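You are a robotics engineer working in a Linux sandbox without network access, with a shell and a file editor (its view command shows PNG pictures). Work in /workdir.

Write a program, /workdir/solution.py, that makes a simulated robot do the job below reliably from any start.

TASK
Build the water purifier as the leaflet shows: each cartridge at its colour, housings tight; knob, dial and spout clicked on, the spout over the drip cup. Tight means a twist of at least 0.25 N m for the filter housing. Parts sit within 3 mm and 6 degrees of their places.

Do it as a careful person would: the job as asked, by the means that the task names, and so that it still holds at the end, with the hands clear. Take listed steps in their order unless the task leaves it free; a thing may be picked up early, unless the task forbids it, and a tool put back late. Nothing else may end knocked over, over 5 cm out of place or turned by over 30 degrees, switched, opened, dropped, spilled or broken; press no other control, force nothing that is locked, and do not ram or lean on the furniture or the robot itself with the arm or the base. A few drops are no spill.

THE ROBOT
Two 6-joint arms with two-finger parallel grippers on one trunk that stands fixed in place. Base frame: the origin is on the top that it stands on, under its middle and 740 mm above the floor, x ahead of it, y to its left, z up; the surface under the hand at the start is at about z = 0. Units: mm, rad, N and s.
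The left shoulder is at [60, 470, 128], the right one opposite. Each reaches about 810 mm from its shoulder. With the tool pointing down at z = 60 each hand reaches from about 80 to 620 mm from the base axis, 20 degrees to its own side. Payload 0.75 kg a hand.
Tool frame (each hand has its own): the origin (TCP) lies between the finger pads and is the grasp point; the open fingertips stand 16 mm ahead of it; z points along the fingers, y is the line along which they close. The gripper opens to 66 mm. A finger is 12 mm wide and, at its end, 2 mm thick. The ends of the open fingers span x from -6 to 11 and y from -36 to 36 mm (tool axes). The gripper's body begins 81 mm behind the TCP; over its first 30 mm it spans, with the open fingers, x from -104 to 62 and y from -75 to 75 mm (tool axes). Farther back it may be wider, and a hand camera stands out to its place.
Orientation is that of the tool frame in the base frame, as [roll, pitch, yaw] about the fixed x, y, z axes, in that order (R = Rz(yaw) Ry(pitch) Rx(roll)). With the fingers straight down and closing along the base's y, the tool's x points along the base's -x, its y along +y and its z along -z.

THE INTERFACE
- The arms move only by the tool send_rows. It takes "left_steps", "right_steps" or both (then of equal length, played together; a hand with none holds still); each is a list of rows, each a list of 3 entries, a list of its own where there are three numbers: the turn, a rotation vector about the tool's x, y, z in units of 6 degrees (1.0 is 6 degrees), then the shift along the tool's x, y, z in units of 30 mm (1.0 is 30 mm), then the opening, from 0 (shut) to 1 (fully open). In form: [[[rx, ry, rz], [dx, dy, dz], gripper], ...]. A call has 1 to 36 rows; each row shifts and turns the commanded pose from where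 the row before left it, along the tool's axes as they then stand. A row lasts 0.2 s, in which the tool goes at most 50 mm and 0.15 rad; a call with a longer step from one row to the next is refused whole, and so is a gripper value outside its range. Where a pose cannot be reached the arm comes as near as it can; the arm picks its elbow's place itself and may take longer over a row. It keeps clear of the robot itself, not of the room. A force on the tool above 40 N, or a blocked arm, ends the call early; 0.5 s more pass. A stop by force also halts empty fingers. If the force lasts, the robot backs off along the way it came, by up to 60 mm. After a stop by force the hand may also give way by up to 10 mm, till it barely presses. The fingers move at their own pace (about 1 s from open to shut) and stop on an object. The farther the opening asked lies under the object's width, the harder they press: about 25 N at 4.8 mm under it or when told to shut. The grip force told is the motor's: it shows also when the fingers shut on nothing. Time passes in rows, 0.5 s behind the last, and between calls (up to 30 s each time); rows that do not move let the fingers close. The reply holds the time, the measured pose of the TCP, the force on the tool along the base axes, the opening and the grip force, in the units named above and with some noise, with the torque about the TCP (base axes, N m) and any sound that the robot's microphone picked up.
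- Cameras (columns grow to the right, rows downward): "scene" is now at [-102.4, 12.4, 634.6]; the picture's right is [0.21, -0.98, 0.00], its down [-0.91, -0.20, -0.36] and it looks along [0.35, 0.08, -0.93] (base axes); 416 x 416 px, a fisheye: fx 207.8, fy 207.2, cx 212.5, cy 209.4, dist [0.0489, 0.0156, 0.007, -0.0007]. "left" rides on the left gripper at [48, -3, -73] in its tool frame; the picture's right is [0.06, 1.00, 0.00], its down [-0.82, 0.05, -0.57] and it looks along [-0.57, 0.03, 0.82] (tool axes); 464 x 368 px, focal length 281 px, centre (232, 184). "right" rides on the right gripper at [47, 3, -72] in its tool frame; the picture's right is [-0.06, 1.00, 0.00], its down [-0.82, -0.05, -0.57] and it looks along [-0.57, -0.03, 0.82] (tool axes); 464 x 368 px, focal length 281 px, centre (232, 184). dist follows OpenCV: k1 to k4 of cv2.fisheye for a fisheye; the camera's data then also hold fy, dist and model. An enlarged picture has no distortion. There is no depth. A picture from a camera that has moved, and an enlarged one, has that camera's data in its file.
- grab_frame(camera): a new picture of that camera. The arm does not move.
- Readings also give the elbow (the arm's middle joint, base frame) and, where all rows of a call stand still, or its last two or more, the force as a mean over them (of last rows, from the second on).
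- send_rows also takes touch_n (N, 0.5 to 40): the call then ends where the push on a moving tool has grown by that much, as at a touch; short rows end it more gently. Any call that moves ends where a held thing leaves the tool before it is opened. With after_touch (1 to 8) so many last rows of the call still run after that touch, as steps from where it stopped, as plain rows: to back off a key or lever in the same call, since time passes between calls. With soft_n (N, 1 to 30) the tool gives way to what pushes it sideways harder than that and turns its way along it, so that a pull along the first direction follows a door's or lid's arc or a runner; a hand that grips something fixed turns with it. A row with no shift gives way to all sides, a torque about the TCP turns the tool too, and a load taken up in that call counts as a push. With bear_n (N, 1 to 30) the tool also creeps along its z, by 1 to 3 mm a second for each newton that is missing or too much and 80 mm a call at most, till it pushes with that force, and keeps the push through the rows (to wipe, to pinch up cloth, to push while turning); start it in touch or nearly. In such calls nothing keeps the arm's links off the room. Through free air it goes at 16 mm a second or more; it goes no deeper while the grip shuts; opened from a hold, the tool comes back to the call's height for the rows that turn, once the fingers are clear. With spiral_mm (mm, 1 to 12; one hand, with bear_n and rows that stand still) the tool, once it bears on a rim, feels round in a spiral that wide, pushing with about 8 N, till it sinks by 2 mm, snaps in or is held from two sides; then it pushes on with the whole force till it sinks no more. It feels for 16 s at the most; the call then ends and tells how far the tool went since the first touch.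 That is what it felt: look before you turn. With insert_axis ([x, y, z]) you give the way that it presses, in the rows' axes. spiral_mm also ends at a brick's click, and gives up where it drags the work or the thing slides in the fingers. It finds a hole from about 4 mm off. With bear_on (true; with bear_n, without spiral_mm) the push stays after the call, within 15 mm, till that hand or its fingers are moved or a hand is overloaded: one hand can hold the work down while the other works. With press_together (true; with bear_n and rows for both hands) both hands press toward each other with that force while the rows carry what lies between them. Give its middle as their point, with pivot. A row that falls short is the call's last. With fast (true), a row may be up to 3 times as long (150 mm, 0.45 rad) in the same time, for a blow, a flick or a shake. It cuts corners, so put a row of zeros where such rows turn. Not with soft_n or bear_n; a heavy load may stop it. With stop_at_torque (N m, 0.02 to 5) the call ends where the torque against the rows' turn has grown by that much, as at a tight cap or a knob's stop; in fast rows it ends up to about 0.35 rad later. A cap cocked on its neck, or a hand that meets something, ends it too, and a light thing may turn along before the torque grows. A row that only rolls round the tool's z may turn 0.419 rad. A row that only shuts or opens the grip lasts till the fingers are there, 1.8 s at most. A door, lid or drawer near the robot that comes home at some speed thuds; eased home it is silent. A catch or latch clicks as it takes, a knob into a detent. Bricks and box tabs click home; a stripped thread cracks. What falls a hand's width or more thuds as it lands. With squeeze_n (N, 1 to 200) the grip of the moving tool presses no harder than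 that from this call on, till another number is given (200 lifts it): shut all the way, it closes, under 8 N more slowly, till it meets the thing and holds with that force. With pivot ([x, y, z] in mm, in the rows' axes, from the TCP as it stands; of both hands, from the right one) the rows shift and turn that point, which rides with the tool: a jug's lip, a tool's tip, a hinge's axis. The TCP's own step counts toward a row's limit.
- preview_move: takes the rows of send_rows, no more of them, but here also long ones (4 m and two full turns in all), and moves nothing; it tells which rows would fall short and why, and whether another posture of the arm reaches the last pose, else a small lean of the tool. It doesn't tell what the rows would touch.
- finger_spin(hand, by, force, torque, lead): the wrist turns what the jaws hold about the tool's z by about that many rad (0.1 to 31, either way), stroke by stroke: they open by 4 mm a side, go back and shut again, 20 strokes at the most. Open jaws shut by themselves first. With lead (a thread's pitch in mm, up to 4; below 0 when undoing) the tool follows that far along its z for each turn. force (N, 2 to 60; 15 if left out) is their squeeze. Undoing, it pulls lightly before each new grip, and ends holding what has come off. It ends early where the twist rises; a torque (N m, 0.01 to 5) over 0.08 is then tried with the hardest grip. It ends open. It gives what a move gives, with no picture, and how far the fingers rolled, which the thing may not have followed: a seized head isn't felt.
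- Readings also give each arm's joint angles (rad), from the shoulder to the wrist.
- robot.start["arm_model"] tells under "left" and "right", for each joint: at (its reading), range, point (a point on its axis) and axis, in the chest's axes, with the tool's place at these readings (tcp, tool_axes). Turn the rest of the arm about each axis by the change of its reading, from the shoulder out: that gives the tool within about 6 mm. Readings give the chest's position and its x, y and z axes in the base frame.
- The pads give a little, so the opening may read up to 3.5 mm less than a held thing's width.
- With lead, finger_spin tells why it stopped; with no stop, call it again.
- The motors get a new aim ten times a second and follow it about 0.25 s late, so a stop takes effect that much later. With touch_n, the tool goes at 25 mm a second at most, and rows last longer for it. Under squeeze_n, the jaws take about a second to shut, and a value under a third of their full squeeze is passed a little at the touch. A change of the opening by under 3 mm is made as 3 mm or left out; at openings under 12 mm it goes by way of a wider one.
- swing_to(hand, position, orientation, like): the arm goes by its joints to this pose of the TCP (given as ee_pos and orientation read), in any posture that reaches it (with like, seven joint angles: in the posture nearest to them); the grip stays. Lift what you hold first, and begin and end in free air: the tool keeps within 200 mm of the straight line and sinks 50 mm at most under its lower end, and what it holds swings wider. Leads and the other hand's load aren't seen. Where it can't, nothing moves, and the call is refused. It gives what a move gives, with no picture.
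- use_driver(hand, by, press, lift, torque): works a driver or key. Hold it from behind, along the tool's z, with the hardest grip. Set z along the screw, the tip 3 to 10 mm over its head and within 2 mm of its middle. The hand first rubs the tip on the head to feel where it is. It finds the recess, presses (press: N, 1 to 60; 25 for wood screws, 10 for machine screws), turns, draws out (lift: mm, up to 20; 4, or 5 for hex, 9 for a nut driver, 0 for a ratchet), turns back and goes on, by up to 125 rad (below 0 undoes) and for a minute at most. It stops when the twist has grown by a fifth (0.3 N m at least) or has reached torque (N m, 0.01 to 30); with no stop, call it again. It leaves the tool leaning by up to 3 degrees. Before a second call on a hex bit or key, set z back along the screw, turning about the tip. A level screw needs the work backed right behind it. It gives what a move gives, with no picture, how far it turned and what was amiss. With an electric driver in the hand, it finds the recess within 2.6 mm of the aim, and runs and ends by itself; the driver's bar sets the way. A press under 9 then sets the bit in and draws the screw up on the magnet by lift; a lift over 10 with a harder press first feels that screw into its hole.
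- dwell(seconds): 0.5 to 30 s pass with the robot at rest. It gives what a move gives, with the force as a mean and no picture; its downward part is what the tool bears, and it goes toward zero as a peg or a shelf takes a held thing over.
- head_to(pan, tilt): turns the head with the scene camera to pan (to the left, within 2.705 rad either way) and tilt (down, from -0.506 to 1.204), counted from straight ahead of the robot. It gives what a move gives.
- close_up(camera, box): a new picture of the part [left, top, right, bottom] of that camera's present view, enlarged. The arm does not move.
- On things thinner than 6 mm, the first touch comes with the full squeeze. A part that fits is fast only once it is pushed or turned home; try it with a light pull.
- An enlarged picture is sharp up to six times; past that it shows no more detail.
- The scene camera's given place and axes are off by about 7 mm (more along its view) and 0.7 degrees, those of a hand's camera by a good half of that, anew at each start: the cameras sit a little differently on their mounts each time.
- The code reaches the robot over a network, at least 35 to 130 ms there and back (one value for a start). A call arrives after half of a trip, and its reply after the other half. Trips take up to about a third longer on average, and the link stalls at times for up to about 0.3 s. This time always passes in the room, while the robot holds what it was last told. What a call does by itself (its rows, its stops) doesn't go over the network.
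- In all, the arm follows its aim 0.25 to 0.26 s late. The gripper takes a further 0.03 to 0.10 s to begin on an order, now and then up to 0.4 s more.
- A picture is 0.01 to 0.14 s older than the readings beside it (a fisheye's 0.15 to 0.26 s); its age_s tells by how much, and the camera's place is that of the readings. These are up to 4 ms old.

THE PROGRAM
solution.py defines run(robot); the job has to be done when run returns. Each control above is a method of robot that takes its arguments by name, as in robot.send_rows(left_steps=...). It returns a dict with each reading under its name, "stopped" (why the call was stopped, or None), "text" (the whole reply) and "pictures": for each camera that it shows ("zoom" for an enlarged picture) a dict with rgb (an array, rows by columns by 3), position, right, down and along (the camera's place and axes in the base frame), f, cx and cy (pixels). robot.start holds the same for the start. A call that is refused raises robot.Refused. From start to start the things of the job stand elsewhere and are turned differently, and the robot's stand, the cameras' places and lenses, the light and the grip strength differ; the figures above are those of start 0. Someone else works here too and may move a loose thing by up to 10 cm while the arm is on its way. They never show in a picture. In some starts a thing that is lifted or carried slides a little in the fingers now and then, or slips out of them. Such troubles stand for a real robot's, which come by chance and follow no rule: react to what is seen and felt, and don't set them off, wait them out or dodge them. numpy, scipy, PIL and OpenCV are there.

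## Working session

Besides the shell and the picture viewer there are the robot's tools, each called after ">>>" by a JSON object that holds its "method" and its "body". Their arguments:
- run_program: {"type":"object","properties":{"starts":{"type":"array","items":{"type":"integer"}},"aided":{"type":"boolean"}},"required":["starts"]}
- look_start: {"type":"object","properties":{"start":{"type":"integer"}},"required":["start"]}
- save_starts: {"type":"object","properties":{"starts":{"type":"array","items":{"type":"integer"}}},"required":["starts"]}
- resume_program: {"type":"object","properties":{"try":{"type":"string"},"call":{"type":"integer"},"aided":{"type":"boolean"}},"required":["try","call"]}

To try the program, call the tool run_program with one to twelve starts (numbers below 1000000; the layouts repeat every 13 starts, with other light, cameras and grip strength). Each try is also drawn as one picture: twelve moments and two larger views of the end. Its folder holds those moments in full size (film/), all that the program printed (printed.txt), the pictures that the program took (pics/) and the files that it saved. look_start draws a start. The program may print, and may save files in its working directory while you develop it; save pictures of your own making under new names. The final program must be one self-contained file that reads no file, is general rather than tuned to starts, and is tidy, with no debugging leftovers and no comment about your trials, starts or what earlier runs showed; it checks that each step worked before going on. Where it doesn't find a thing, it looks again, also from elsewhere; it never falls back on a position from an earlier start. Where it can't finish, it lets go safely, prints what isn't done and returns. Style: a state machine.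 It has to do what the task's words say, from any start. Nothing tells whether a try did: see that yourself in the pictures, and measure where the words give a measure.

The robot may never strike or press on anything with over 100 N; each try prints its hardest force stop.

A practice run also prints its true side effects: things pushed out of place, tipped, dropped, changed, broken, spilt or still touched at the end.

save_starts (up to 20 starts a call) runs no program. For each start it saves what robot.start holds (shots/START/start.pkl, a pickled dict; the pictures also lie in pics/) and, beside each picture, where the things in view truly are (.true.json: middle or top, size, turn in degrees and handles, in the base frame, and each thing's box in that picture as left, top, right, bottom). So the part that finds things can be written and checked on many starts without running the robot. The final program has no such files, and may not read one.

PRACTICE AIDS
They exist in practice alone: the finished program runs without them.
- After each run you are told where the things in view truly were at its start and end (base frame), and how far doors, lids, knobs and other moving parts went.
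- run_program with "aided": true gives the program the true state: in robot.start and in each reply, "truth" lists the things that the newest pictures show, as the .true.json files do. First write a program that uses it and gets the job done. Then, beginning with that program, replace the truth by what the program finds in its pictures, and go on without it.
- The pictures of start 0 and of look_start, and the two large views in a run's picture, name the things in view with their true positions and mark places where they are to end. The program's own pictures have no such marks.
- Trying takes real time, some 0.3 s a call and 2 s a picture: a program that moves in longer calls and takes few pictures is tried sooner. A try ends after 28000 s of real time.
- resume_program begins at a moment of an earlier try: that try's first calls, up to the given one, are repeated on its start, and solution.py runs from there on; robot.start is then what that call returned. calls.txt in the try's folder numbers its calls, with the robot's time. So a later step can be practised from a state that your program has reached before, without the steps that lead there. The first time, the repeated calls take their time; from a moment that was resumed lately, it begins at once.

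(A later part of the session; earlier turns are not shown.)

```bash
cd /workdir/dev; cat src/55_bench.py src/65_scan.py
```

```text
# ------------------------------------------------------------------- bench

SPIN_STEP = 7.5 * DEG  # between the tool's poses along a screwing stroke
PITCH = 4.0
LOOSE = 62.0  # the opening at which the fingers go back round a housing
DETOUR = 0.4  # the merit that a stop on the way costs


def alike(shape, pose):
    """The poses that look the same and do as well as this one."""
    if shape in (RING, CARTRIDGE):
        return [pose, pose @ pose_of(turn(0, np.pi), UP * shape.height)][:1 if pose[2, 2] > 0.9 else 2]
    return [pose]


@dataclass
class Move:
    """One carrying of a part: the hand, the tool's poses at both ends, and where the part goes."""
    arm: Arm
    take: np.ndarray
    put: np.ndarray
    merit: float
    goal: np.ndarray = None
    final: bool = False
    tamps: int = 0


@dataclass
class Stroke:
    """The tool's poses round a housing, the angle along them at which the hand comes and goes, and from where."""
    tools: np.ndarray
    door: float
    outside: np.ndarray


class Bench:
    """What is known of the table and of the things on it."""

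    def __init__(self, arms, base):
        self.arms, self.base = arms, base
        self.parts = leaflet_steps()
        self.stands = {}  # the poses of the rings' board and of the spout's block
        self.fixtures = [box((-150, -50, 0), (25, 50, 700)), cylinder(62, 0, 20)]
        self.fixtures += [cylinder(118, 0, 20, arm.told_shoulder[:2]) for arm in arms]
        self.fixtures += [cylinder(70, 0, 160, arm.told_shoulder[:2]) for arm in arms]

    def solids(self, *without):
        solids = [solid.placed(pose) for shape, pose in [(BASE, self.base), *self.stands.items()]
                  for solid in shape.solids]
        return solids + self.fixtures + [solid for part in self.parts
                                         if part.pose is not None and part not in without for solid in part.solids]

    def floor(self, spots, margin=0.0):
        """The height of the top on which a thing would lie at each of the spots."""
        heights = np.zeros(len(spots))
        for shape, pose, height in ((RING_BOARD, self.stands.get(RING_BOARD), RIBS), (BASE, self.base, DECK)):
            if pose is not None:
                heights[(np.abs((spots - pose[:2, 3]) @ pose[:2, :2]) - margin < shape.half).all(1)] = height
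        return heights

    def move_base(self, base):
        for part in self.parts:
            if part.home:
                part.pose = base @ inverse(self.base) @ part.pose
        self.base = base

    def entry(self, part, pose):
        """How far a part at this pose has to rise to come off what it sits on."""
        seats = [(self.base @ other.seat)[:3, 3] - pose[:3, 3] for other in self.parts if other.kind is part.kind]
        heights = [seat[2] + part.kind.entry for seat in seats if np.linalg.norm(seat[:2]) < 12]
        if part.kind is SWAN_NECK and pose[2, 2] > 0.9:
            heights.append(PEG_TOP - pose[2, 3])
        return max(heights + [0.0])

    def supply(self, part):
        """The loose parts whose places are known and that would do for this one; those on the base go first."""
        loose = [other for other in self.twins(part) if other.pose is not None]
        return [other for other in loose if self.floor(other.pose[None, :2, 3], 25) == DECK] or loose

    def twins(self, part):
        """The parts like this one that are not on their seats."""
        return [other for other in self.parts if other.is_like(part) and not other.home]

    def quality(self, arm, part, tools, entry, letting_go):
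        return stance_quality(arm, tools, max(entry + HOVER, LIFT), spread_for(part.kind, letting_go),
                              self.solids(part), None if letting_go else part.kind.width)

    def stances(self, arm, part, pose, grasps, letting_go):
        """For each grasp of a part at a pose: the best tool pose and its quality."""
        entry, spins = self.entry(part, pose), np.eye(4)[None]
        if part.kind.shape.round:
            spins = pose_of(turn(2, np.arctan2(pose[2, 1], pose[2, 0]) + np.arange(0, 360, 6) * DEG))
        ways = [grasps]
        if part.kind.wall and entry and letting_go:
            ways += [hooked(grasps, HOOK_TILTS[1]), shifted(hooked(grasps, HOOK_TILTS[0]), 14 * UP)]
        tools = pose @ spins @ np.array(ways)[:, :, None]
        quality = self.quality(arm, part, tools.reshape(-1, 4, 4), entry, letting_go).reshape(tools.shape[:3]).min(0)
        for tried in () if letting_go else part.tried:
            quality -= 0.6 * (np.linalg.norm((tools[0] - tried)[..., :3, :] * (30, 30, 30, 1), axis=(-2, -1)) < 20)
        return tools[0, np.arange(len(grasps)), quality.argmax(1)], quality.max(1)

    def options(self, part, pose, letting_go=False):
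        return [self.stances(arm, part, pose, grasps_of(part.kind)[0], letting_go) for arm in self.arms]

    def best_move(self, kind, takes, puts):
        moves = []
        for arm, (take, a), (put, b) in zip(self.arms, takes, puts):
            merit = np.minimum(a, b) + 0.2 * np.maximum(a, b) - grasps_of(kind)[1]
            i = merit.argmax()
            moves.append(Move(arm, take[i], put[i], merit[i]))
        return max(moves, key=lambda move: move.merit)

    def free_spots(self, part):
        """Poses in which the part could stand on the table for a change of hand or of grasp."""
        spots = grid(np.arange(190, 520, 20.0), np.arange(-460, 461, 20.0))
        column = np.concatenate([np.repeat(spots[:, None], 2, 1), np.tile([[[5], [60]]], (len(spots), 1, 1))], -1)
        room = clearance(column, self.solids(part), 110) - part.kind.shape.radius
        chosen = []
        for i in np.argsort(np.abs(spots[:, 1]) / 8 - room):
            if room[i] > 22 and all(np.linalg.norm(spots[i] - other) > 75 for other in chosen):
                chosen.append(spots[i])
        turns = [0] if part.kind.shape.round else np.arange(0, 360, 60) * DEG
        return [pose_of(turn(2, angle), (*spot, 0)) for spot in chosen[:14] for angle in turns]

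    def stops(self, part):
        """Where a part can wait on its way. The spout cannot stand, but it can swivel loosely on its stub."""
        if part.kind is not SWAN_NECK:
            return self.free_spots(part)
        return [self.base @ part.seat @ pose_of(turn(2, angle * DEG), 3 * UP) for angle in range(-45, 226, 15)]

    def plan(self, part):
        """The next carrying of a part: to its seat if a hand can do that well, else to a stop on the best way.
        None if there is no way."""
        kind, seat = part.kind, self.base @ part.seat
        sources = [(other, pose, self.options(other, pose))
                   for other in self.supply(part) for pose in alike(kind.shape, other.pose)]
        puts = [[(tools, quality - grasps_of(kind)[2])
                 for tools, quality in self.options(part, shifted(seat, UP * kind.drop), True)]]
        goals, onward = [seat], np.array([np.inf])
        if max(self.best_move(kind, takes, puts[0]).merit for _, _, takes in sources) < 0.8:
            goals += self.stops(part)
            puts += [self.options(part, stop) for stop in goals[1:]]
            merits = np.array([[self.best_move(kind, a, b).merit for b in puts] for a in puts[1:]])
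            onward = np.r_[np.inf, np.full(len(merits), -np.inf)]
            for _ in range(3 * bool(len(merits))):
                onward[1:] = (np.minimum(merits, onward) - DETOUR * (np.arange(len(goals)) > 0)).max(1)
        ways = [(min(move.merit, onward[i]) - DETOUR * (i > 0), move, i, other, pose)
                for other, pose, takes in sources for i, there in enumerate(puts)
                for move in [self.best_move(kind, takes, there)]]
        merit, move, i, other, pose = max(ways, key=lambda way: way[0] + 0.01 * max(way[1].merit, -9))
        if merit == -np.inf:
            return None
        part.swap(other)
        part.pose, move.goal, move.final = pose, goals[i], i == 0
        return move

    def adapt(self, move, part, grip):
        """Fits the end of a move to how the part sits in the fingers. Returns whether that can be done."""
        pose = shifted(move.goal, UP * part.kind.drop * move.final)
        (put,), (move.merit,) = self.stances(move.arm, part, pose, inverse(grip)[None], letting_go=True)
        if move.merit > -np.inf:
            move.put = put
        return move.merit > -CRAMPED / 2 or angle_between(move.put[:3, :3] @ grip[:3, 2], pose[:3, 2]) < 5 * DEG

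    def plan_rest(self, part, arm, grip):
        """A way to stand a part that a hand holds on the table."""
        moves = [Move(arm, arm.pose, arm.pose, 0.0, spot) for spot in self.stops(part)]
        moves = [move for move in moves if self.adapt(move, part, grip) and move.merit > -np.inf]
        if not moves:
            raise Trouble(f"there is no place to set the {part.name} down")
        return max(moves, key=lambda move: move.merit - np.linalg.norm(move.put[:3, 3] - arm.pose[:3, 3]) / 500)

    def plan_stroke(self, part):
        """The hand and the stroke that turn a housing farthest, as upright as they can."""
        seat = self.base @ part.seat
        solids = self.solids(part)
        top = seat[:3, 3] + UP * (BOWL.drop + HOUSING.height)
        bearings = -np.arange(0, 4 * np.pi, SPIN_STEP)
        points = hand_points(LOOSE)
        ways = []
        for lean, depth in grid(np.array([0, 4, -4, 8, -8, 13, -13, 20, -20]) * DEG, (14, 26, 38, 50, 60)):
            tools = pose_of(tool_axes(bearings, lean), top - depth * UP)
            for arm in self.arms:
                q, room = arm.solve(tools)
                able = (room > 0) & (np.abs(q[:, 5] - arm.offsets[5]) < 2.9)
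                if not able.any():
                    continue
                able &= arm_clearance(arm, arm.solve(shifted(tools, -BOWL.drop * UP))[0], points, solids) > 5
                able &= clearance(spread_over(tools, points[FINGER_POINTS:]),
                                  [cylinder(27, 0, top[2], top[:2])]) > 7
                joined = able[:-1] & able[1:] & (np.abs(np.diff(q, axis=0)).max(1) < 0.4)
                for first in np.flatnonzero(able[:len(tools) // 2]):
                    count = np.argmin(np.r_[joined[first:first + 36], False])
                    merit = np.log(count + 0.01) - 5 * abs(lean) - depth / 80 + min(room[first], 0.2)
                    ways.append((merit, arm, tools[first:first + count + 1]))
        for _, arm, tools in sorted(ways, key=lambda way: -way[0]):
            stroke = len(tools) >= 5 and plan_door(arm, tools, top, solids)
            if stroke:
                return arm, stroke
        raise Trouble(f"no hand can turn the {part.name}")


def plan_door(arm, tools, top, solids):
    """A stroke with the best straight way between one of its poses and the air over the housing, or None."""
    sideways = np.cross(unit((top - arm.shoulder) * (1, 1, 0)), UP)
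    leans, index = grid(np.arange(0, 33, 8) * DEG, np.arange(len(tools))).T
    inside = tools[index.astype(int)]
    axes = rotation(leans[:, None] * sideways) @ inside[:, :3, :3]
    outside = pose_of(axes, top + 14 * UP - axes @ PINCH)
    ways = np.array([nudged(a, np.linspace(0, 1, 7)[:, None] * step_between(a, b)) for a, b in zip(inside, outside)])
    q, room = arm.solve(ways)
    points = hand_points(FULL_OPENING)
    gap = np.minimum(clearance(spread_over(ways, points), [cylinder(26, 0, top[2] - 1, top[:2])]),
                     arm_clearance(arm, q, points, solids)).min(1)
    able = (room.min(1) > 0) & (gap > 4.5) & (np.ptp(q, axis=1).max(1) < 1.0)
    best = np.argmax(np.where(able, np.minimum(room[:, -1], 0.25) * 8 + gap / 2 - leans - index / 100, -np.inf))
    return Stroke(tools, index[best] * SPIN_STEP, outside[best]) if able[best] else None


# ---------------------------------------------------------- finding things

# The scores that are needed to believe that a part lies in some way.
USUAL, ON_STUB, FALLEN, LEANING = 0.42, 0.5, 0.55, 0.6


def tones(view):
    """Per pixel: how much lighter and how much bluer it is than the bare table around it."""
    small = np.log(cv2.resize(view.rgb, None, fx=1 / 8, fy=1 / 8, interpolation=cv2.INTER_AREA).clip(4))
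    shown = cv2.resize(view.free, small.shape[1::-1], interpolation=cv2.INTER_AREA)[..., None]
    table = np.median(small[shown[..., 0] > 0.9], axis=0)
    for reach, width in ((30, 0.2), (16, 0.1), (9, 0.06), (6, 0.05)):
        off = small - table
        unlike = (off ** 2 + 8 * (off - off.mean(2, keepdims=True)) ** 2).mean(2, keepdims=True)
        weight = shown * np.exp(-unlike / width ** 2)
        table = table + blurred(weight * off, reach) / (blurred(weight, reach)[..., None] + 0.01)
    tone = np.log(blurred(view.rgb, 1.0).clip(4)) - cv2.resize(table, view.rgb.shape[1::-1])
    return np.dstack([tone.mean(2), tone[..., 2] - tone[..., 0]]).astype(np.float32)


def turned(pose, step, limit=360):
    return pose_of(turn(2, np.arange(0, limit, step) * DEG)) @ pose


def postures(shape):
    """The ways in which a shape rests on a level top over the origin: as it is laid out, and after a fall."""
    def resting(axes, height):
        return pose_of(axes, UP * height - axes @ shape.centre)

    if shape is SPOUT:
        return [], [turned(resting(turn(1, 3 * DEG) @ turn(0, side * np.pi / 2) @ turn(1, -np.pi / 2), 7.5), 6)
                    for side in (-1, 1)]
    upright, inverted = (resting(turn(0, angle), shape.height / 2)[None] for angle in (0, np.pi))
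    lying = turned(resting(turn(1, np.pi / 2), shape.radius - 1), 7.5, 180 if shape is CARTRIDGE else 360)
    return {RING: ([upright], []), CARTRIDGE: ([upright], [lying]), HOUSING: ([lying, upright], [inverted])}.get(
        shape, ([upright], [inverted, lying]))


def tumbles(shape):
    """A round shape with its axis in all directions, a little over the origin."""
    count = int(shape.size ** 2 / 11)
    slopes = np.arccos(np.linspace(0.99, {RING: 0.3, CARTRIDGE: 0}.get(shape, -0.9), count))
    axes = turn(2, np.arange(count) * 2.4) @ turn(1, slopes)
    return pose_of(axes, UP * 15 - axes @ shape.centre)


class Scan:
    """A picture of the table in which the things of the job are looked for."""
    spots = grid(np.arange(20, 700, 2.5), np.arange(-620, 621, 2.5))

    def __init__(self, view, bench):
        self.view, self.bench = view, bench
        self.tones = tones(view)
        self.places = np.c_[self.spots, bench.floor(self.spots)]
        self.telling = np.ones_like(view.free)  # how much a pixel's colour tells of a loose thing
        for label in BASE.labels[1:]:
            corners = view.project(carry(bench.base, label + grid((-34, 34), (-9, 9), [0])))[0]
            cv2.fillConvexPoly(self.telling, cv2.convexHull(corners.clip(-2e4, 2e4).astype(np.int32)), 0.45)
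        self.telling *= view.free

    def coloured(self, colour, known=()):
        """The pixels of a colour, but for those that the known parts account for."""
        low, high = zip(*colour)
        mask = (cv2.inRange(self.tones, low, high) > 0) * self.telling
        for part in known:
            shape = part.kind.shape
            for pixel, depth in zip(*self.view.project(carry(part.pose, shape.samples))):
                radius = int(shape.size / 13 * self.view.f / max(depth, 50) + 0.5)
                cv2.circle(mask, pixel.clip(-2e4, 2e4).astype(int).tolist(), radius, 0, -1)
        return mask

    def seen(self, points, solids):
        """Which of the points the picture shows."""
        seen = self.view.shows(points)
        for solid in solids:
            seen &= ~solid.hides(points, self.view.eye, 0.0)
        return seen

    def judge(self, shape, mask, pose, others, tilt=0.004):
        """Fits a shape near a pose. Returns how well it matches (at most 1) and the fit."""
        fit = fit_shape([self.view], shape, pose, [tilt, tilt, 0.08, 5, 5, 0.5], 4, others)
        samples = carry(fit.pose, shape.samples)
        seen = self.seen(samples, others)
        if not seen.any() or clearance(samples, others) < -4:
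            return 0.0, fit
        share = look_up(mask, self.view.project(samples[seen])[0]).mean()
        return fit.found * min(share / 0.75, 1) * min(fit.visible / 0.7, 1) ** 0.5, fit

    def search(self, shape, mask, ways, others, places, free=False):
        """Matches of a shape in one of the given ways at one of the places. If it is free, it
        may be nearer or farther, and lean on whatever is there."""
        near = blurred(mask, 0.7 * shape.radius * self.view.f / self.view.eye[2])
        centres = places + UP * carry(ways[0], shape.centre)[2]
        keep = look_up(near, self.view.project(centres)[0]) > 0.06
        if places is self.places:
            keep[keep] = clearance(centres[keep, None], others) > 0
        poses = []
        for way, some in product(ways, np.array_split(places[keep], keep.sum() // 5000 + 1)):
            pixels = self.view.project(some[:, None] + carry(way, shape.samples[::2]))[0]
            poses.append(shifted(way, some[look_up(mask, pixels).mean(1) > 0.4 + 0.15 * free]).astype(np.float32))
        guesses = best_poses(self.view, shape, np.concatenate(poses), 1.5 if len(ways) == 1 else 2.0, 12 + 12 * free, 6)
        if free:
            guesses = [self.rested(shape, pose, others) for pose in guesses]
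        return [self.judge(shape, mask, pose, others, 0.08 if free else 0.004) for pose in guesses]

    def rested(self, shape, pose, others):
        """The pose moved along the line of sight till the shape meets something."""
        poses = shifted(pose, span(75, 1.5)[:, None] * unit(carry(pose, shape.centre) - self.view.eye))
        points = spread_over(poses, surface_points(shape, 24))
        return poses[np.argmax(np.minimum(clearance(points, others), points[..., 2].min(-1)) < -0.5)]

    def find_leaflet(self):
        """The leaflet as a leaning card and the stand behind it, by its lower edge."""
        bright = cv2.morphologyEx(self.coloured(PALE), cv2.MORPH_OPEN, np.ones((3, 3))).astype(np.uint8)
        outline = self.view.project(carry(self.bench.base, grid((-166, 166), (-79, 79), (0, DECK))))[0]
        cv2.fillConvexPoly(bright, cv2.convexHull(outline.astype(np.int32)), 0)
        _, labels, stats, _ = cv2.connectedComponentsWithStats(bright)
        card = labels == 1 + np.argmax((stats[1:, cv2.CC_STAT_TOP] < 8) * stats[1:, cv2.CC_STAT_AREA])
        columns = np.flatnonzero(card.any(0))
        rays = self.view.rays(np.c_[columns, len(card) - card[::-1, columns].argmax(0)])
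        edge = self.view.eye - rays * self.view.eye[2] / rays[:, 2:]
        slope = theilslopes(edge[:, 0], edge[:, 1])[0]
        offset = np.median(edge[:, 0] - slope * edge[:, 1])
        edge = edge[np.abs(edge[:, 0] - slope * edge[:, 1] - offset) < 6, 1]
        middle, half = (edge.min() + edge.max()) / 2, np.ptp(edge) / 2 + 5
        foot = pose_of(turn(2, -np.arctan(slope)), (offset + slope * middle, middle, 0))
        return [box((0, -half, -5), (150, half, 320)).placed(foot @ pose_of(turn(1, 30 * DEG)))]

    def find_base(self):
        """Follows the base if it has been shifted."""
        bench = self.bench
        for steps in (np.zeros((1, 6)), grid([0], [0], span(0.5, 0.025), span(120, 4), span(120, 4), [0])):
            for pose in best_poses(self.view, BASE, nudged(bench.base, steps), 2.5, 3, 10):
                on_it = [solid.placed(pose @ inverse(bench.base))
                         for part in bench.parts if part.home for solid in part.solids]
                fit = fit_shape([self.view], BASE, pose, [0.002, 0.002, 0.03, 6, 6, 0.5], 6, on_it)
                if fit.visible < 0.04 and len(steps) == 1:
                    return
                if fit.found > 0.55 and fit.visible > 0.04:
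                    say('head base %.2f %.2f' % (fit.found, fit.visible), step_between(bench.base, fit.pose) * (150, 150, 150, 1, 1, 1))  #dev
                    if np.linalg.norm(step_between(bench.base, fit.pose) * (150, 150, 150, 1, 1, 1)) > 2.5:
                        bench.move_base(level(fit.pose))
                    return
        raise Trouble("the base is not to be seen")

    def find_stand(self, shape):
        """Finds the rings' board or the spout's block, unless it is still where it was."""
        stands = self.bench.stands
        known = stands.pop(shape, None)
        others = self.bench.solids(*(part for part in self.bench.parts if not part.home))
        wood = self.coloured(WOOD)
        if known is None or self.judge(shape, wood, known, others)[0] < 0.25:
            places = self.places[::3] * (1, 1, 0)
            matches = self.search(shape, wood, turned(np.eye(4), 4, 180), others, places)
            score, fit = max(matches, key=lambda match: match[0], default=(0.0, None))
            known = fit.pose if score > 0.25 else known
        if known is not None:
            stands[shape] = known
        self.places = np.c_[self.spots, self.bench.floor(self.spots)]

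    def still_there(self, part):
        """Whether a part lies where it is thought to, or may lie hidden there."""
        others = self.bench.solids(part)
        score, fit = self.judge(part.kind.shape, self.coloured(part.colour), part.pose, others)
        hidden = self.seen(carry(part.pose, part.kind.shape.samples), others).mean() < 0.5
        return hidden or score > 0.35 and np.linalg.norm(step_between(part.pose, fit.pose)[3:]) < 8

    def chances(self, part):
        """How a part may lie, the usual ways first: the score that is needed, the ways and the places."""
        shape, stands = part.kind.shape, self.bench.stands
        usual, fallen = postures(shape)
        yield from ((USUAL, ways, self.places) for ways in usual)
        if shape is SPOUT and PEG_BLOCK in stands:
            around = stands[PEG_BLOCK][:3, 3] + grid(span(24, 2), span(24, 2), [0])
            yield USUAL, turned(pose_of(SPOUT_ON_PEG[:3, :3], UP * SPOUT_ON_PEG[2, 3]), 5), around
        if part.losses:
            seats = np.array([carry(self.bench.base, twin.seat[:3, 3]) for twin in self.bench.twins(part)])
            if shape is SPOUT:
                yield ON_STUB, np.vstack([turned(np.eye(4), 4), turned(shifted(SPOUT_LOOSE, 3 * UP), 4)]), seats
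            else:
                yield USUAL, np.eye(4)[None], seats + UP * part.kind.drop * (shape is HOUSING)
        if part.losses or part.pose is None:
            yield from ((FALLEN, ways, self.places) for ways in fallen)
        if part.losses and shape.round:
            yield LEANING, tumbles(shape), self.places[np.linalg.norm(self.spots - part.losses[0][:2, 3], axis=1) < 120]

    def find_part(self, part):
        """Looks for a part all over the picture. Poses from which it has gone missing count less."""
        shape, others, best = part.kind.shape, self.bench.solids(part), -np.inf
        known = [other for other in self.bench.parts if part.losses and other.pose is not None and other.is_like(part)]
        for needed, ways, places in self.chances(part):
            mask = self.coloured(MIRROR if needed == ON_STUB else part.colour, known)
            for score, fit in self.search(shape, mask, ways, others, places, needed == LEANING):
                missed = sum(np.linalg.norm((fit.pose - pose)[:3, 2:] * (25, 1)) < 10 for pose in part.losses)
                merit = score - 0.6 * needed - 0.15 * missed
                score > 0.3 and say('   search', part.name, needed, '%.2f' % score, fit.pose[:3, 3], fit.pose[:3, 2], '%.2f %.2f' % (fit.found, fit.visible))  #dev
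                if score > needed and merit > best:
                    best, part.pose = merit, fit.pose

    def find_loose_things(self):
        """Checks the stands and the loose parts that are known, and looks for the others, the tall ones first."""
        for shape in (RING_BOARD, PEG_BLOCK):
            self.find_stand(shape)
        loose = [part for part in self.bench.parts if not part.home]
        for part in loose:
            if part.pose is not None and not self.bench.entry(part, part.pose) and not self.still_there(part):
                part.pose = None
        for part in sorted(loose, key=lambda part: (part.kind is not FILTER, -part.kind.shape.size)):
            if part.pose is None:
                self.find_part(part)
```

```bash
cd /workdir/dev; cat src/40_arm.py; cat t_spy.py
```

```text
# -------------------------------------------------------------------- arms

UPPER_ARM, ELBOW_BEND = np.hypot(300, 59.55), np.arctan2(59.55, 300)
FOREARM, HAND = 300.0, 199.7
FULL_OPENING = 66.0
WAIST_LIMIT = 1.37  # about here the shoulder meets the trunk
TOOL_IN_LINK = np.array([[0.0, 0, 1], [0, 1, 0], [-1, 0, 0]])
POINTING_DOWN = np.diag([-1.0, 1, -1])
PINCH = np.array([3.0, 0.0, 16.0])  # the middle between the fingertips, in the tool's frame
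TIP_POINTS, FINGER_POINTS = 24, 84  # so many of the hand's points lie on the fingertips and on the fingers
# By how much (rad) each joint stays behind its aim.
SAG, SAG_PER_MM = np.array([0, 4, -10, 0, 0, 0]) / 1000, np.array([0, -5e-5, 0, 0, 0, 0])
FRICTION = np.array([4.6, 10, 7, 3, 3, 4]) / 1000
STIFFNESS = np.array([43, 265, 227, 78, 37, 10.4]) * 1000  # of the joints, in N mm / rad


class Trouble(Exception):
    """A step did not work; the state machine decides what to try next."""


def tool_axes(bearing, lean):
    """Fingers level with each other, pointing down and leaning toward the bearing."""
    return turn(2, bearing) @ turn(1, -np.asarray(lean, float)) @ POINTING_DOWN


def hand_points(opening):
    """Points on the hand's surface in the tool's frame; the fingers come first."""
    fingers = []
    for z, back, front, inner, outer in ((16, -2, 8.5, 0, 2), (6, -6, 11, 0.5, 6.5), (-6, -10, 14, 1, 11),
                                         (-20, -15, 18, 2, 16), (-34, -21, 22, 3, 21), (-48, -26, 27, 3, 24),
                                         (-64, -22, 22, 3, 24)):
        fingers += [(x, side * (opening / 2 + y), z) for side in (-1, 1) for x in (back, (back + front) / 2, front)
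                    for y in (inner, outer)]
    bar = grid((-21, 1, 23), np.linspace(-75, 75, 9), (-72, -102))
    camera = grid((26, 42, 62), (-9, 9), (-71, -92))
    block = [(x, y, z) for x, z in ((-36, -80), (-62, -103), (-78, -96), (-95, -89), (-113, -118), (-72, -137))
             for y in (-22, 0, 22)]
    wrist = [(33 * np.cos(a), 33 * np.sin(a), z) for z in (-125, -160, -195, -225) for a in np.arange(6) * 60 * DEG]
    return np.concatenate([fingers, bar, camera, block, wrist])


class Arm:
    """One arm with its camera. Joints and poses are the true ones unless named as read or aimed."""

    def __init__(self, rig, side):
        self.rig, self.side = rig, side
        start = rig.reading
        model = start["arm_model"][side]
        self.sign = np.sign(model["axis"][0][2])
        self.shoulder = self.told_shoulder = np.add(model["point"][1], start["chest position"])
        self.limits = np.delete(model["range"], 2, 0)
        self.limits[0] = np.clip(self.limits[0], -2.0, WAIST_LIMIT)
        self.offsets = np.zeros(6)
        picture = start["pictures"][side]
        self.told_mount = inverse(self.read_pose) @ camera_pose(picture)
        self.mount = self.told_mount
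        self.focal = picture["f"]
        self.size = np.array(picture["rgb"].shape[1::-1])
        self.jaw = 1.0
        self.aim = self.read_joints
        self.aim_known = False
        self.drift, self.friction = np.zeros(6), FRICTION

    # kinematics

    def links(self, q):
        """The elbow, the wrist and the tool's pose."""
        q = np.moveaxis(np.asarray(q, float), -1, 0)
        waist = turn(2, self.sign * q[0])
        elbow = self.shoulder + (waist @ turn(1, q[1] + ELBOW_BEND))[..., 2] * UPPER_ARM
        forearm = waist @ turn(1, q[1] + q[2] - np.pi / 2)
        wrist = elbow + forearm[..., 0] * FOREARM
        hand = forearm @ turn(0, self.sign * q[3]) @ turn(1, q[4]) @ turn(0, self.sign * q[5])
        return elbow, wrist, pose_of(hand @ TOOL_IN_LINK, wrist + hand[..., 0] * HAND)

    def forward(self, q):
        return self.links(q)[2]

    def told(self, q):
        """The tool's pose as the robot reckons it from read joints."""
        return shifted(self.forward(q), self.told_shoulder - self.shoulder)

    def solve(self, pose):
        """Joints for tool poses, and how much room (rad) they leave to every limit; below 0: out of reach."""
        d = pose[..., :3, 3] - pose[..., :3, 2] * HAND - self.shoulder
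        reach = np.linalg.norm(d, axis=-1)
        waist = np.arctan2(d[..., 1], d[..., 0])
        raised = np.arccos(np.clip((UPPER_ARM ** 2 + reach ** 2 - FOREARM ** 2) / (2 * UPPER_ARM * reach), -1, 1))
        bent = np.arccos(np.clip((reach ** 2 - UPPER_ARM ** 2 - FOREARM ** 2) / (2 * UPPER_ARM * FOREARM), -1, 1))
        shoulder = np.arctan2(np.hypot(d[..., 0], d[..., 1]), d[..., 2]) - raised - ELBOW_BEND
        elbow = bent + ELBOW_BEND
        forearm = turn(2, waist) @ turn(1, shoulder + elbow - np.pi / 2)
        m = np.swapaxes(forearm, -1, -2) @ pose[..., :3, :3] @ TOOL_IN_LINK.T
        q = np.stack([self.sign * waist, shoulder, elbow, self.sign * np.arctan2(m[..., 1, 0], -m[..., 2, 0]),
                      np.arccos(np.clip(m[..., 0, 0], -1, 1)), self.sign * np.arctan2(m[..., 0, 1], m[..., 0, 2])], -1)
        read = q - self.offsets
        room = np.minimum(read - self.limits[:, 0], self.limits[:, 1] - read).min(-1) - 0.04
        return q, np.min([room, bent - 0.2, np.minimum(q, read)[..., 4] - 0.2, 2.4 - np.abs(q[..., 3])], 0)

    def joint_step(self, q, pose, target):
        """The small change of joints that moves the tool from the pose to the target."""
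        scale = np.array([150, 150, 150, 1, 1, 1])
        here = self.forward(q)
        slopes = np.stack([step_between(here, t) for t in self.forward(q + 1e-5 * np.eye(6))], 1) * 1e5
        slopes *= scale[:, None]
        return np.linalg.solve(slopes.T @ slopes + 100 * np.eye(6), slopes.T @ (step_between(pose, target) * scale))

    def levers(self, q, point):
        """How far a point of the tool moves with each joint (3 x 6, mm / rad)."""
        return ((self.forward(q + 1e-5 * np.eye(6)) - self.forward(q))[:, :3] @ np.r_[point, 1]).T * 1e5

    def pushing(self, pose, force):
        """The joints to aim at for the fingertips to push with a force, if something holds them at the pose."""
        q = self.solve(pose)[0]
        return q + force @ self.levers(q, PINCH) / STIFFNESS

    def outline(self):
        """Sets of points whose hulls hold the arm."""
        elbow, wrist, tool = self.links(self.joints)
        cube = grid(*[(-42, 42)] * 3)
        hand = Fingers(self.opening).hulls() + [hand_points(self.opening)[FINGER_POINTS:]]
        return [np.vstack([self.shoulder + cube, elbow + cube]), np.vstack([elbow + cube, wrist + cube])] + [
            carry(tool, points) for points in hand]

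    def solids(self):
        elbow, wrist, tool = self.links(self.joints)
        side = self.opening / 2
        hand = [box((-113, -75, -137), (62, 75, -70)), box((-27, -side - 50, -70), (27, side + 50, -25)),
                box((-15, -side - 16, -25), (18, side + 16, 16)), cylinder(42, -HAND - 40, -100)]
        return [rod(self.shoulder, elbow, 48), rod(elbow, wrist, 42)] + [solid.placed(tool) for solid in hand]

    # readings

    def reads(self, name):
        return self.rig.reading[f"{self.side}_{name}"]

    @property
    def read_pose(self):
        return pose_of(Rotation.from_euler("xyz", self.reads("orientation")).as_matrix(), self.reads("ee_pos"))

    @property
    def read_joints(self):
        q = np.delete(self.reads("joint angles"), 2)
        return q + self.joint_step(q, self.told(q), self.read_pose)

    @property
    def joints(self):
        return self.read_joints + self.offsets

    @property
    def pose(self):
        return self.forward(self.joints)

    @property
    def opening(self):
        return self.reads("grip_width")

    # motion

    def lag(self, q, way):
        """How far the aim must lead joints that move in the given ways, against weight and friction."""
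        lever = np.linalg.norm(self.links(q)[1][:2] - self.shoulder[:2])
        return SAG + lever * SAG_PER_MM + self.friction * way + self.drift

    def send(self, rows, **options):
        """Plays rows. Returns why they were stopped, or None."""
        self.rig.take(self.rig.robot.send_rows(**{f"{self.side}_steps": rows}, **options))
        reply = self.rig.reading
        return reply["stopped"] or ("out of reach" if "out of reach" in reply["text"] else None)

    def rest(self):
        """Aims the joints afresh at where they stand, after a call that left the aim unknown."""
        self.aim = self.read_joints
        aim = self.aim + self.lag(self.aim, 0)
        pose = self.told(aim)
        try:
            self.rig.take(self.rig.robot.swing_to(
                hand=self.side, position=pose[:3, 3].tolist(), like=np.insert(aim, 2, 0).tolist(),
                orientation=Rotation.from_matrix(pose[:3, :3]).as_euler("xyz").tolist()))
            self.aim, self.aim_known = aim, True
        except self.rig.robot.Refused:
            self.aim_known = False

    def press(self, force, aside=0.0):
        """Bears down on what holds the hand up, and eases off again."""
        forces = np.minimum(np.arange(1, 13) / 8, 1)[:, None] * (aside - force * UP)
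        self.follow([self.pushing(self.pose, push) for push in forces], free=False, relax=False)
        self.ease()

    def ease(self):
        self.follow([self.joints] * 2, free=False)

    def follow(self, path, free=True, relax=True, **options):
        """Plays a path of joints, one row each, and takes the aim's lead back at its end if it is to relax.
        A move through free air also tells how the aim has drifted. Returns why it was stopped, or None."""
        start = last = self.read_joints
        way, aims = np.zeros(6), [self.aim]
        for i, q in enumerate(np.asarray(path) - self.offsets):
            moves = np.abs(q - last) > 7e-4
            way, last = np.where(moves, np.sign(q - last), way), np.where(moves, q, last)
            self.drift = self.drift * (0.87 if i else 1)
            aims.append(last + self.lag(last, way))
        if relax:
            aims += [aims[-1]] * 2 + [last + self.lag(last, 0)]
        rows = []
        poses = self.forward(aims)
        for before, after in zip(poses, poses[1:]):
            step = step_between(np.eye(4), inverse(before) @ after)
            parts = int(max(np.linalg.norm(step[:3]) / 0.145, np.linalg.norm(step[3:]) / 48)) + 1
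            for i in range(parts):
                shift = rotation(-step[:3] * i / parts) @ step[3:] / parts
                rows.append([(step[:3] / parts / (6 * DEG)).tolist(), (shift / 30).tolist(), self.jaw])
        for some in np.array_split(np.arange(len(rows)), -(-len(rows) // 36)):
            stopped = self.send([rows[i] for i in some], **options)
            if stopped:
                self.rest()
                return stopped
        self.aim = aims[-1]
        note(self, last, way)  #dev
        if free:
            now = self.read_joints
            went = np.where(way != 0, way, np.sign(now - start) * (np.abs(now - start) > 0.0015))
            miss = np.clip(last - now + self.friction * (way - went) / 2, -0.012, 0.012)
            self.drift = self.drift + 0.7 * miss * np.abs(went)
            self.friction = np.clip(self.friction + 0.04 * miss * way, 0.6 * FRICTION, 1.4 * FRICTION)
        return None

    def line(self, target, speed):
        """Joints along the straight way to a tool pose, a row's travel apart."""
        start = self.pose
        step = step_between(start, target)
        count = int(max(np.linalg.norm(step[3:]) / (speed * 0.2), np.linalg.norm(step[:3]) / 0.08)) + 1
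        path, room = self.solve(nudged(start, np.arange(1, count + 1)[:, None] / count * step))
        if room.min() < -0.17 or np.abs(np.diff([self.joints, *path], axis=0)).max() > 0.8:
            raise Trouble("a straight move leaves the arm's reach")
        return path

    def glide(self, target, speed=80, **options):
        stopped = self.follow(self.line(target, speed), **options)
        if stopped:
            raise Trouble(f"the {self.side} arm was stopped: {stopped}")

    def settle(self, target, within, point=PINCH, upright=1.0, tries=8):
        """Works against the joints' friction till a point of the tool is where the target has it.
        upright tells how much a miss in height counts."""
        for attempt in range(tries + 1):
            q = self.joints
            miss = carry(target, point) - carry(self.pose, point)
            blocked = np.abs(self.drift).max() > 0.024
            askew = np.linalg.norm(step_between(self.pose, target)[:3]) > 0.015
            if np.linalg.norm(miss * (1, 1, upright)) < within and not askew or attempt == tries or blocked:
                return np.linalg.norm(miss)
            step = self.joint_step(q, self.pose, target)
            if not askew:
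                slopes = self.levers(q, point).T[:3]
                step = np.r_[np.linalg.solve(slopes @ slopes.T + 400 * np.eye(3), slopes @ miss), 0, 0, 0]
                step[np.abs(step) < 8e-4] = 0
            stopped = self.follow([q + step], relax=False)
            if stopped:
                raise Trouble(f"the {self.side} arm was stopped: {stopped}")

    def travel(self, corners):
        """Runs through a list of joints, easing in and out."""
        corners = np.array(corners)
        dense = np.concatenate([np.linspace(a, b, 25, endpoint=False) for a, b in zip(corners, corners[1:])]
                               + [corners[-1:]])
        poses = self.forward(dense)
        shift = np.linalg.norm(np.diff(poses[:, :3, 3], axis=0), axis=1) / 42
        spin = Rotation.from_matrix(np.swapaxes(poses[:-1, :3, :3], 1, 2) @ poses[1:, :3, :3]).magnitude() / 0.13
        clock = np.r_[0, np.cumsum(np.max([shift, spin, np.abs(np.diff(dense, axis=0)).max(1) / 0.17], 0))]
        pace = np.ones(int(clock[-1]) + 3)
        pace[[0, -1]], pace[[1, -2]] = 0.3, np.minimum(pace[[1, -2]], 0.7)
        ticks = np.cumsum(pace) / pace.sum() * clock[-1]
        stopped = self.follow(np.stack([np.interp(ticks, clock, joint) for joint in dense.T], 1))
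        if stopped:
            raise Trouble(f"the {self.side} arm was stopped: {stopped}")

    def set_jaw(self, opening, squeeze=200):
        self.jaw = float(np.clip(opening / FULL_OPENING, 0, 1))
        self.send([[[0, 0, 0], [0, 0, 0], self.jaw]], squeeze_n=squeeze)

    # pictures

    def look(self, around=None, zoom=1.0):
        """A picture of the hand camera with the fingers masked; enlarged around a point if asked."""
        if around is None or zoom <= 1:
            picture = self.rig.robot.grab_frame(camera=self.side)["pictures"][self.side]
        else:
            c = carry(inverse(self.pose @ self.mount), around)
            half = self.size / 2 / zoom
            middle = np.clip(self.size / 2 + self.focal * c[:2] / max(c[2], 1), half, self.size - half)
            window = np.round(np.r_[middle - half, middle + half]).astype(int).tolist()
            picture = self.rig.robot.close_up(camera=self.side, box=window)["pictures"]["zoom"]
        read = camera_pose(picture) @ inverse(self.told_mount)
        self.rig.take({f"{self.side}_ee_pos": read[:3, 3],
                       f"{self.side}_orientation": Rotation.from_matrix(read[:3, :3]).as_euler("xyz")})
        pose = self.pose
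        view = View(picture["rgb"], picture["f"], (picture["cx"], picture["cy"]), pose @ self.mount)
        for hull in Fingers(self.opening).hulls():
            view.cover(carry(pose, hull), 3 + view.f / 140)
        return view

    def close_look(self, middle, size):
        """A wide picture, and an enlarged one of a thing unless it fills the wide one."""
        zoom = min(0.95 * np.linalg.norm(middle - carry(self.pose, self.mount[:3, 3])) / size, 4)
        return [self.look()] + ([self.look(middle, zoom)] if zoom > 1.3 else [])


def camera_pose(picture):
    axes = np.stack([picture["right"], picture["down"], picture["along"]], 1)
    return pose_of(Rotation.from_matrix(axes).as_matrix(), picture["position"])


class Rig:
    """The robot and its newest readings."""

    def __init__(self, robot):
        self.robot = robot
        self.reading = dict(robot.start)
        self.sounds = []
        self.arms = [Arm(self, side) for side in ("left", "right")]

    def take(self, reply):
        self.reading.update(reply)
        for line in reply.get("text", "").splitlines():
            if line.startswith("heard:"):
                self.sounds += line[6:].replace(",", " ").split()


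import pickle, time, sys, os, io, traceback
LOG=open('log.txt','w',buffering=1)
TXT=open('texts.txt','w',buffering=1)
SAGF=open('sag.txt','w',buffering=1)
np.set_printoptions(precision=2,suppress=True,linewidth=220)
def say(*a):
    print(*a,file=LOG); print('#',*a,file=TXT)
def note(arm,last,way):
    print(arm.side,arm.jaw,*np.round(np.r_[arm.aim,arm.read_joints,last,way,arm.drift,arm.friction,arm.reads('contact_force')],5),file=SAGF)
class Spy:
    def __init__(s,robot,n=0): s.r=robot; s.n=n; s.start=robot.start; s.Refused=robot.Refused; s.truth=robot.start.get('truth'); s.known={}
    def __getattr__(s,name):
        fn=getattr(s.r,name)
        def call(**kw):
            try: r=fn(**kw)
            except s.Refused as e:
                say('REFUSED',name,e); raise
            s.n+=1
            if r.get('truth'):
                s.truth=r['truth']
                for t in s.truth:
                    if 'base' in t['name']: s.known['base']=t
            short={k:(len(v) if k.endswith('steps') else np.round(v,2).tolist() if isinstance(v,(list,float)) else v) for k,v in kw.items()}
            text=r['text'] if name not in('grab_frame','close_up') else ''
            keep=[l for l in text.split('\n') if not l.startswith(('left_','right_','chest','head pan','t:'))]
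            print(s.n,name,short,r.get('t'),'|'.join(keep),file=TXT)
            if r.get('stopped') or 'heard:' in text or 'out of reach' in text: print('   !',s.n,r.get('stopped'),[l[:150] for l in keep if 'heard' in l or 'out of reach' in l],file=LOG)
            return r
        return call
SPY=[None]
def show(tag,view,items,scale=1.25):
    im=cv2.resize((255*(np.clip(view.rgb,0,255)/255)**.8).astype('u1'),None,fx=scale,fy=scale,interpolation=cv2.INTER_CUBIC)
    for shape,pose in items:
        e=shape.edges(carry(inverse(pose),view.eye)); P=carry(pose,e[:,:3]); u=view.project(P)[0]
        for a,w,ok in zip(u,e[:,9],view.shows(P)):
            if ok: cv2.circle(im,tuple(((a*scale-.5)*8).astype(int).tolist()),5,(255,0,0) if w>.9 else (0,255,0),-1,cv2.LINE_AA,3)
    cv2.imwrite('v%04d_%s.jpg'%(SPY[0].n,tag),im[...,::-1])
    with open('w%04d_%s.pkl'%(SPY[0].n,tag),'wb') as f: pickle.dump((cv2.imencode('.png',view.rgb.clip(0,255).astype('u1'))[1],view.f,view.centre,view.pose,np.packbits(view.free>.5),SPY[0].truth),f)
def show_bench(scan):
    b=scan.bench
    show('bench',scan.view,[(BASE,b.base)]+list(b.stands.items())+[(p.kind.shape,p.pose) for p in b.parts if p.pose is not None and not p.home],1.0)
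    bad=[(p.name,None if p.pose is None else versus(None,p.pose,p,b)) for p in b.parts if not p.home and (p.pose is None or SPY[0].truth and np.linalg.norm(versus(None,p.pose,p,b)[:3])>10)]
    if bad: say('BENCH off',bad)
def _shared():
    d={k:v for k,v in globals().items() if isinstance(v,(Kind,Lathe,SwanNeck,Slab,PurifierBase))}
    d.update({k:globals()[k] for k in 'WHITE PALE GREY BLACK BLUE CLEAR ORANGE WOOD CHROME MIRROR'.split()}); return d
class _P(pickle.Pickler):
    def persistent_id(s,o):
        if isinstance(o,Spy): return 'robot'
        if isinstance(o,View): return 'view'
        if isinstance(o,(Kind,Lathe,SwanNeck,Slab,PurifierBase,tuple)):
            for k,v in s.shared.items():
                if v is o: return k
        if isinstance(o,type) and globals().get(o.__name__) is o and o.__module__==Job.__module__: return o.__name__
class _U(pickle.Unpickler):
    def persistent_load(s,k): return SPY[0] if k=='robot' else None if k=='view' else globals()[k]
def save_state(job,state):
    r=job.rig.reading; job.rig.reading={k:v for k,v in r.items() if k not in('pictures','truth')}
    with open('s%04d_%s.pkl'%(SPY[0].n,state),'wb') as f: p=_P(f); p.shared=_shared(); p.dump((job,state,SPY[0].n))
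    job.rig.reading=r
def upgrade(job):
    for a in job.rig.arms:
        if not hasattr(a,'drift'): a.drift,a.friction=np.zeros(6),FRICTION
def load_state(robot,path):
    SPY[0]=Spy(robot); job,state,n=_U(open(path,'rb')).load(); SPY[0].n=n; job.rig.take(robot.start); upgrade(job); return job,state
def true_pose(t):
    c=np.array(t['centre'],float); yaw=t['yaw']*DEG
    if 'swan' in t['name']:
        R=turn(2,yaw-np.pi/2)@turn(1,t['tilt']*DEG); return pose_of(R,c-R@[31,0,62.5])
    if t['tilt']>45:
        R=turn(2,yaw)@turn(1,t['tilt']*DEG); return pose_of(R,c-R[:,2]*t['size'][2]/2)
    return pose_of(turn(2,yaw),[*c[:2],t['foot_top_z'][0]])
def true_name(part): return {'spout':'swan-neck spout'}.get(part.name,part.name.rstrip(' 123'))
def versus(job,pose,part=None,bench=None):
    """own estimate of the middle minus the true one (in the calibrated frame), own tilt, true tilt"""
    part=part or job.part; bench=bench or job.bench
    T=[t for t in SPY[0].truth or [] if t['name']==true_name(part)]
    if not T or 'base' not in SPY[0].known: return np.full(5,np.nan)
    fix=bench.base@inverse(true_pose(SPY[0].known['base']))
    mine=carry(pose,[31,0,62.5] if part.kind is SWAN_NECK else part.kind.shape.centre)
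    t=min(T,key=lambda t:np.linalg.norm(carry(fix,t['centre'])-mine))
    return np.r_[mine-carry(fix,t['centre']),angle_between(pose[:3,2],UP)/DEG,t['tilt']].round(1)
def truth_of(name):
    T=SPY[0].truth or []; b=SPY[0].known.get('base')
    if not b: return ''
    B=inverse(true_pose(b))
    return ' ; '.join('%s z%s tilt %s yaw %d'%(carry(B,t['centre'])[:2].round(),t['foot_top_z'],t['tilt'],t['yaw']-b['yaw']) for t in T if name==t['name'] and np.all(np.abs(carry(B,t['centre'])[:2])<(170,80)))+' base %s %s'%(b['centre'],b['yaw'])
def drive(job,state,until=None):
    state=getattr(job,state); t0=time.time()
    while state:
        name=state.__name__
        if name not in('choose','screw','release'): save_state(job,name)
        if until and until(job,name): return
        if os.path.exists('/workdir/dev/STOP'): return
        say('--',SPY[0].n,name,round(job.rig.reading['t']),'real',round(time.time()-t0))
        part=job.part
        try: state=state()
        except (Trouble,SPY[0].Refused) as e:
            say('TROUBLE',name,e); state=job.recover(e)
        except Exception:
            say('CRASH',traceback.format_exc()); raise
        if name in('inspect','leave_housing'): say('TRUTH',part.name,truth_of(true_name(part)))
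def run(robot):
    SPY[0]=Spy(robot); job=Job(SPY[0]); k=int(os.getcwd().split('start')[-1])
    if 1000<=k<2000:
        drive(job,'orient',lambda job,name:name=='choose')
        for p in job.bench.parts[:13]:
            p.done=True
            if p.kind in(BOWL,DRIP_CUP): job.bench.fixtures.insert(0,cylinder(29,0,144 if p.kind is BOWL else 51,(job.bench.base@p.seat)[:2,3]))
        return drive(job,'choose')
    drive(job,'orient')
```

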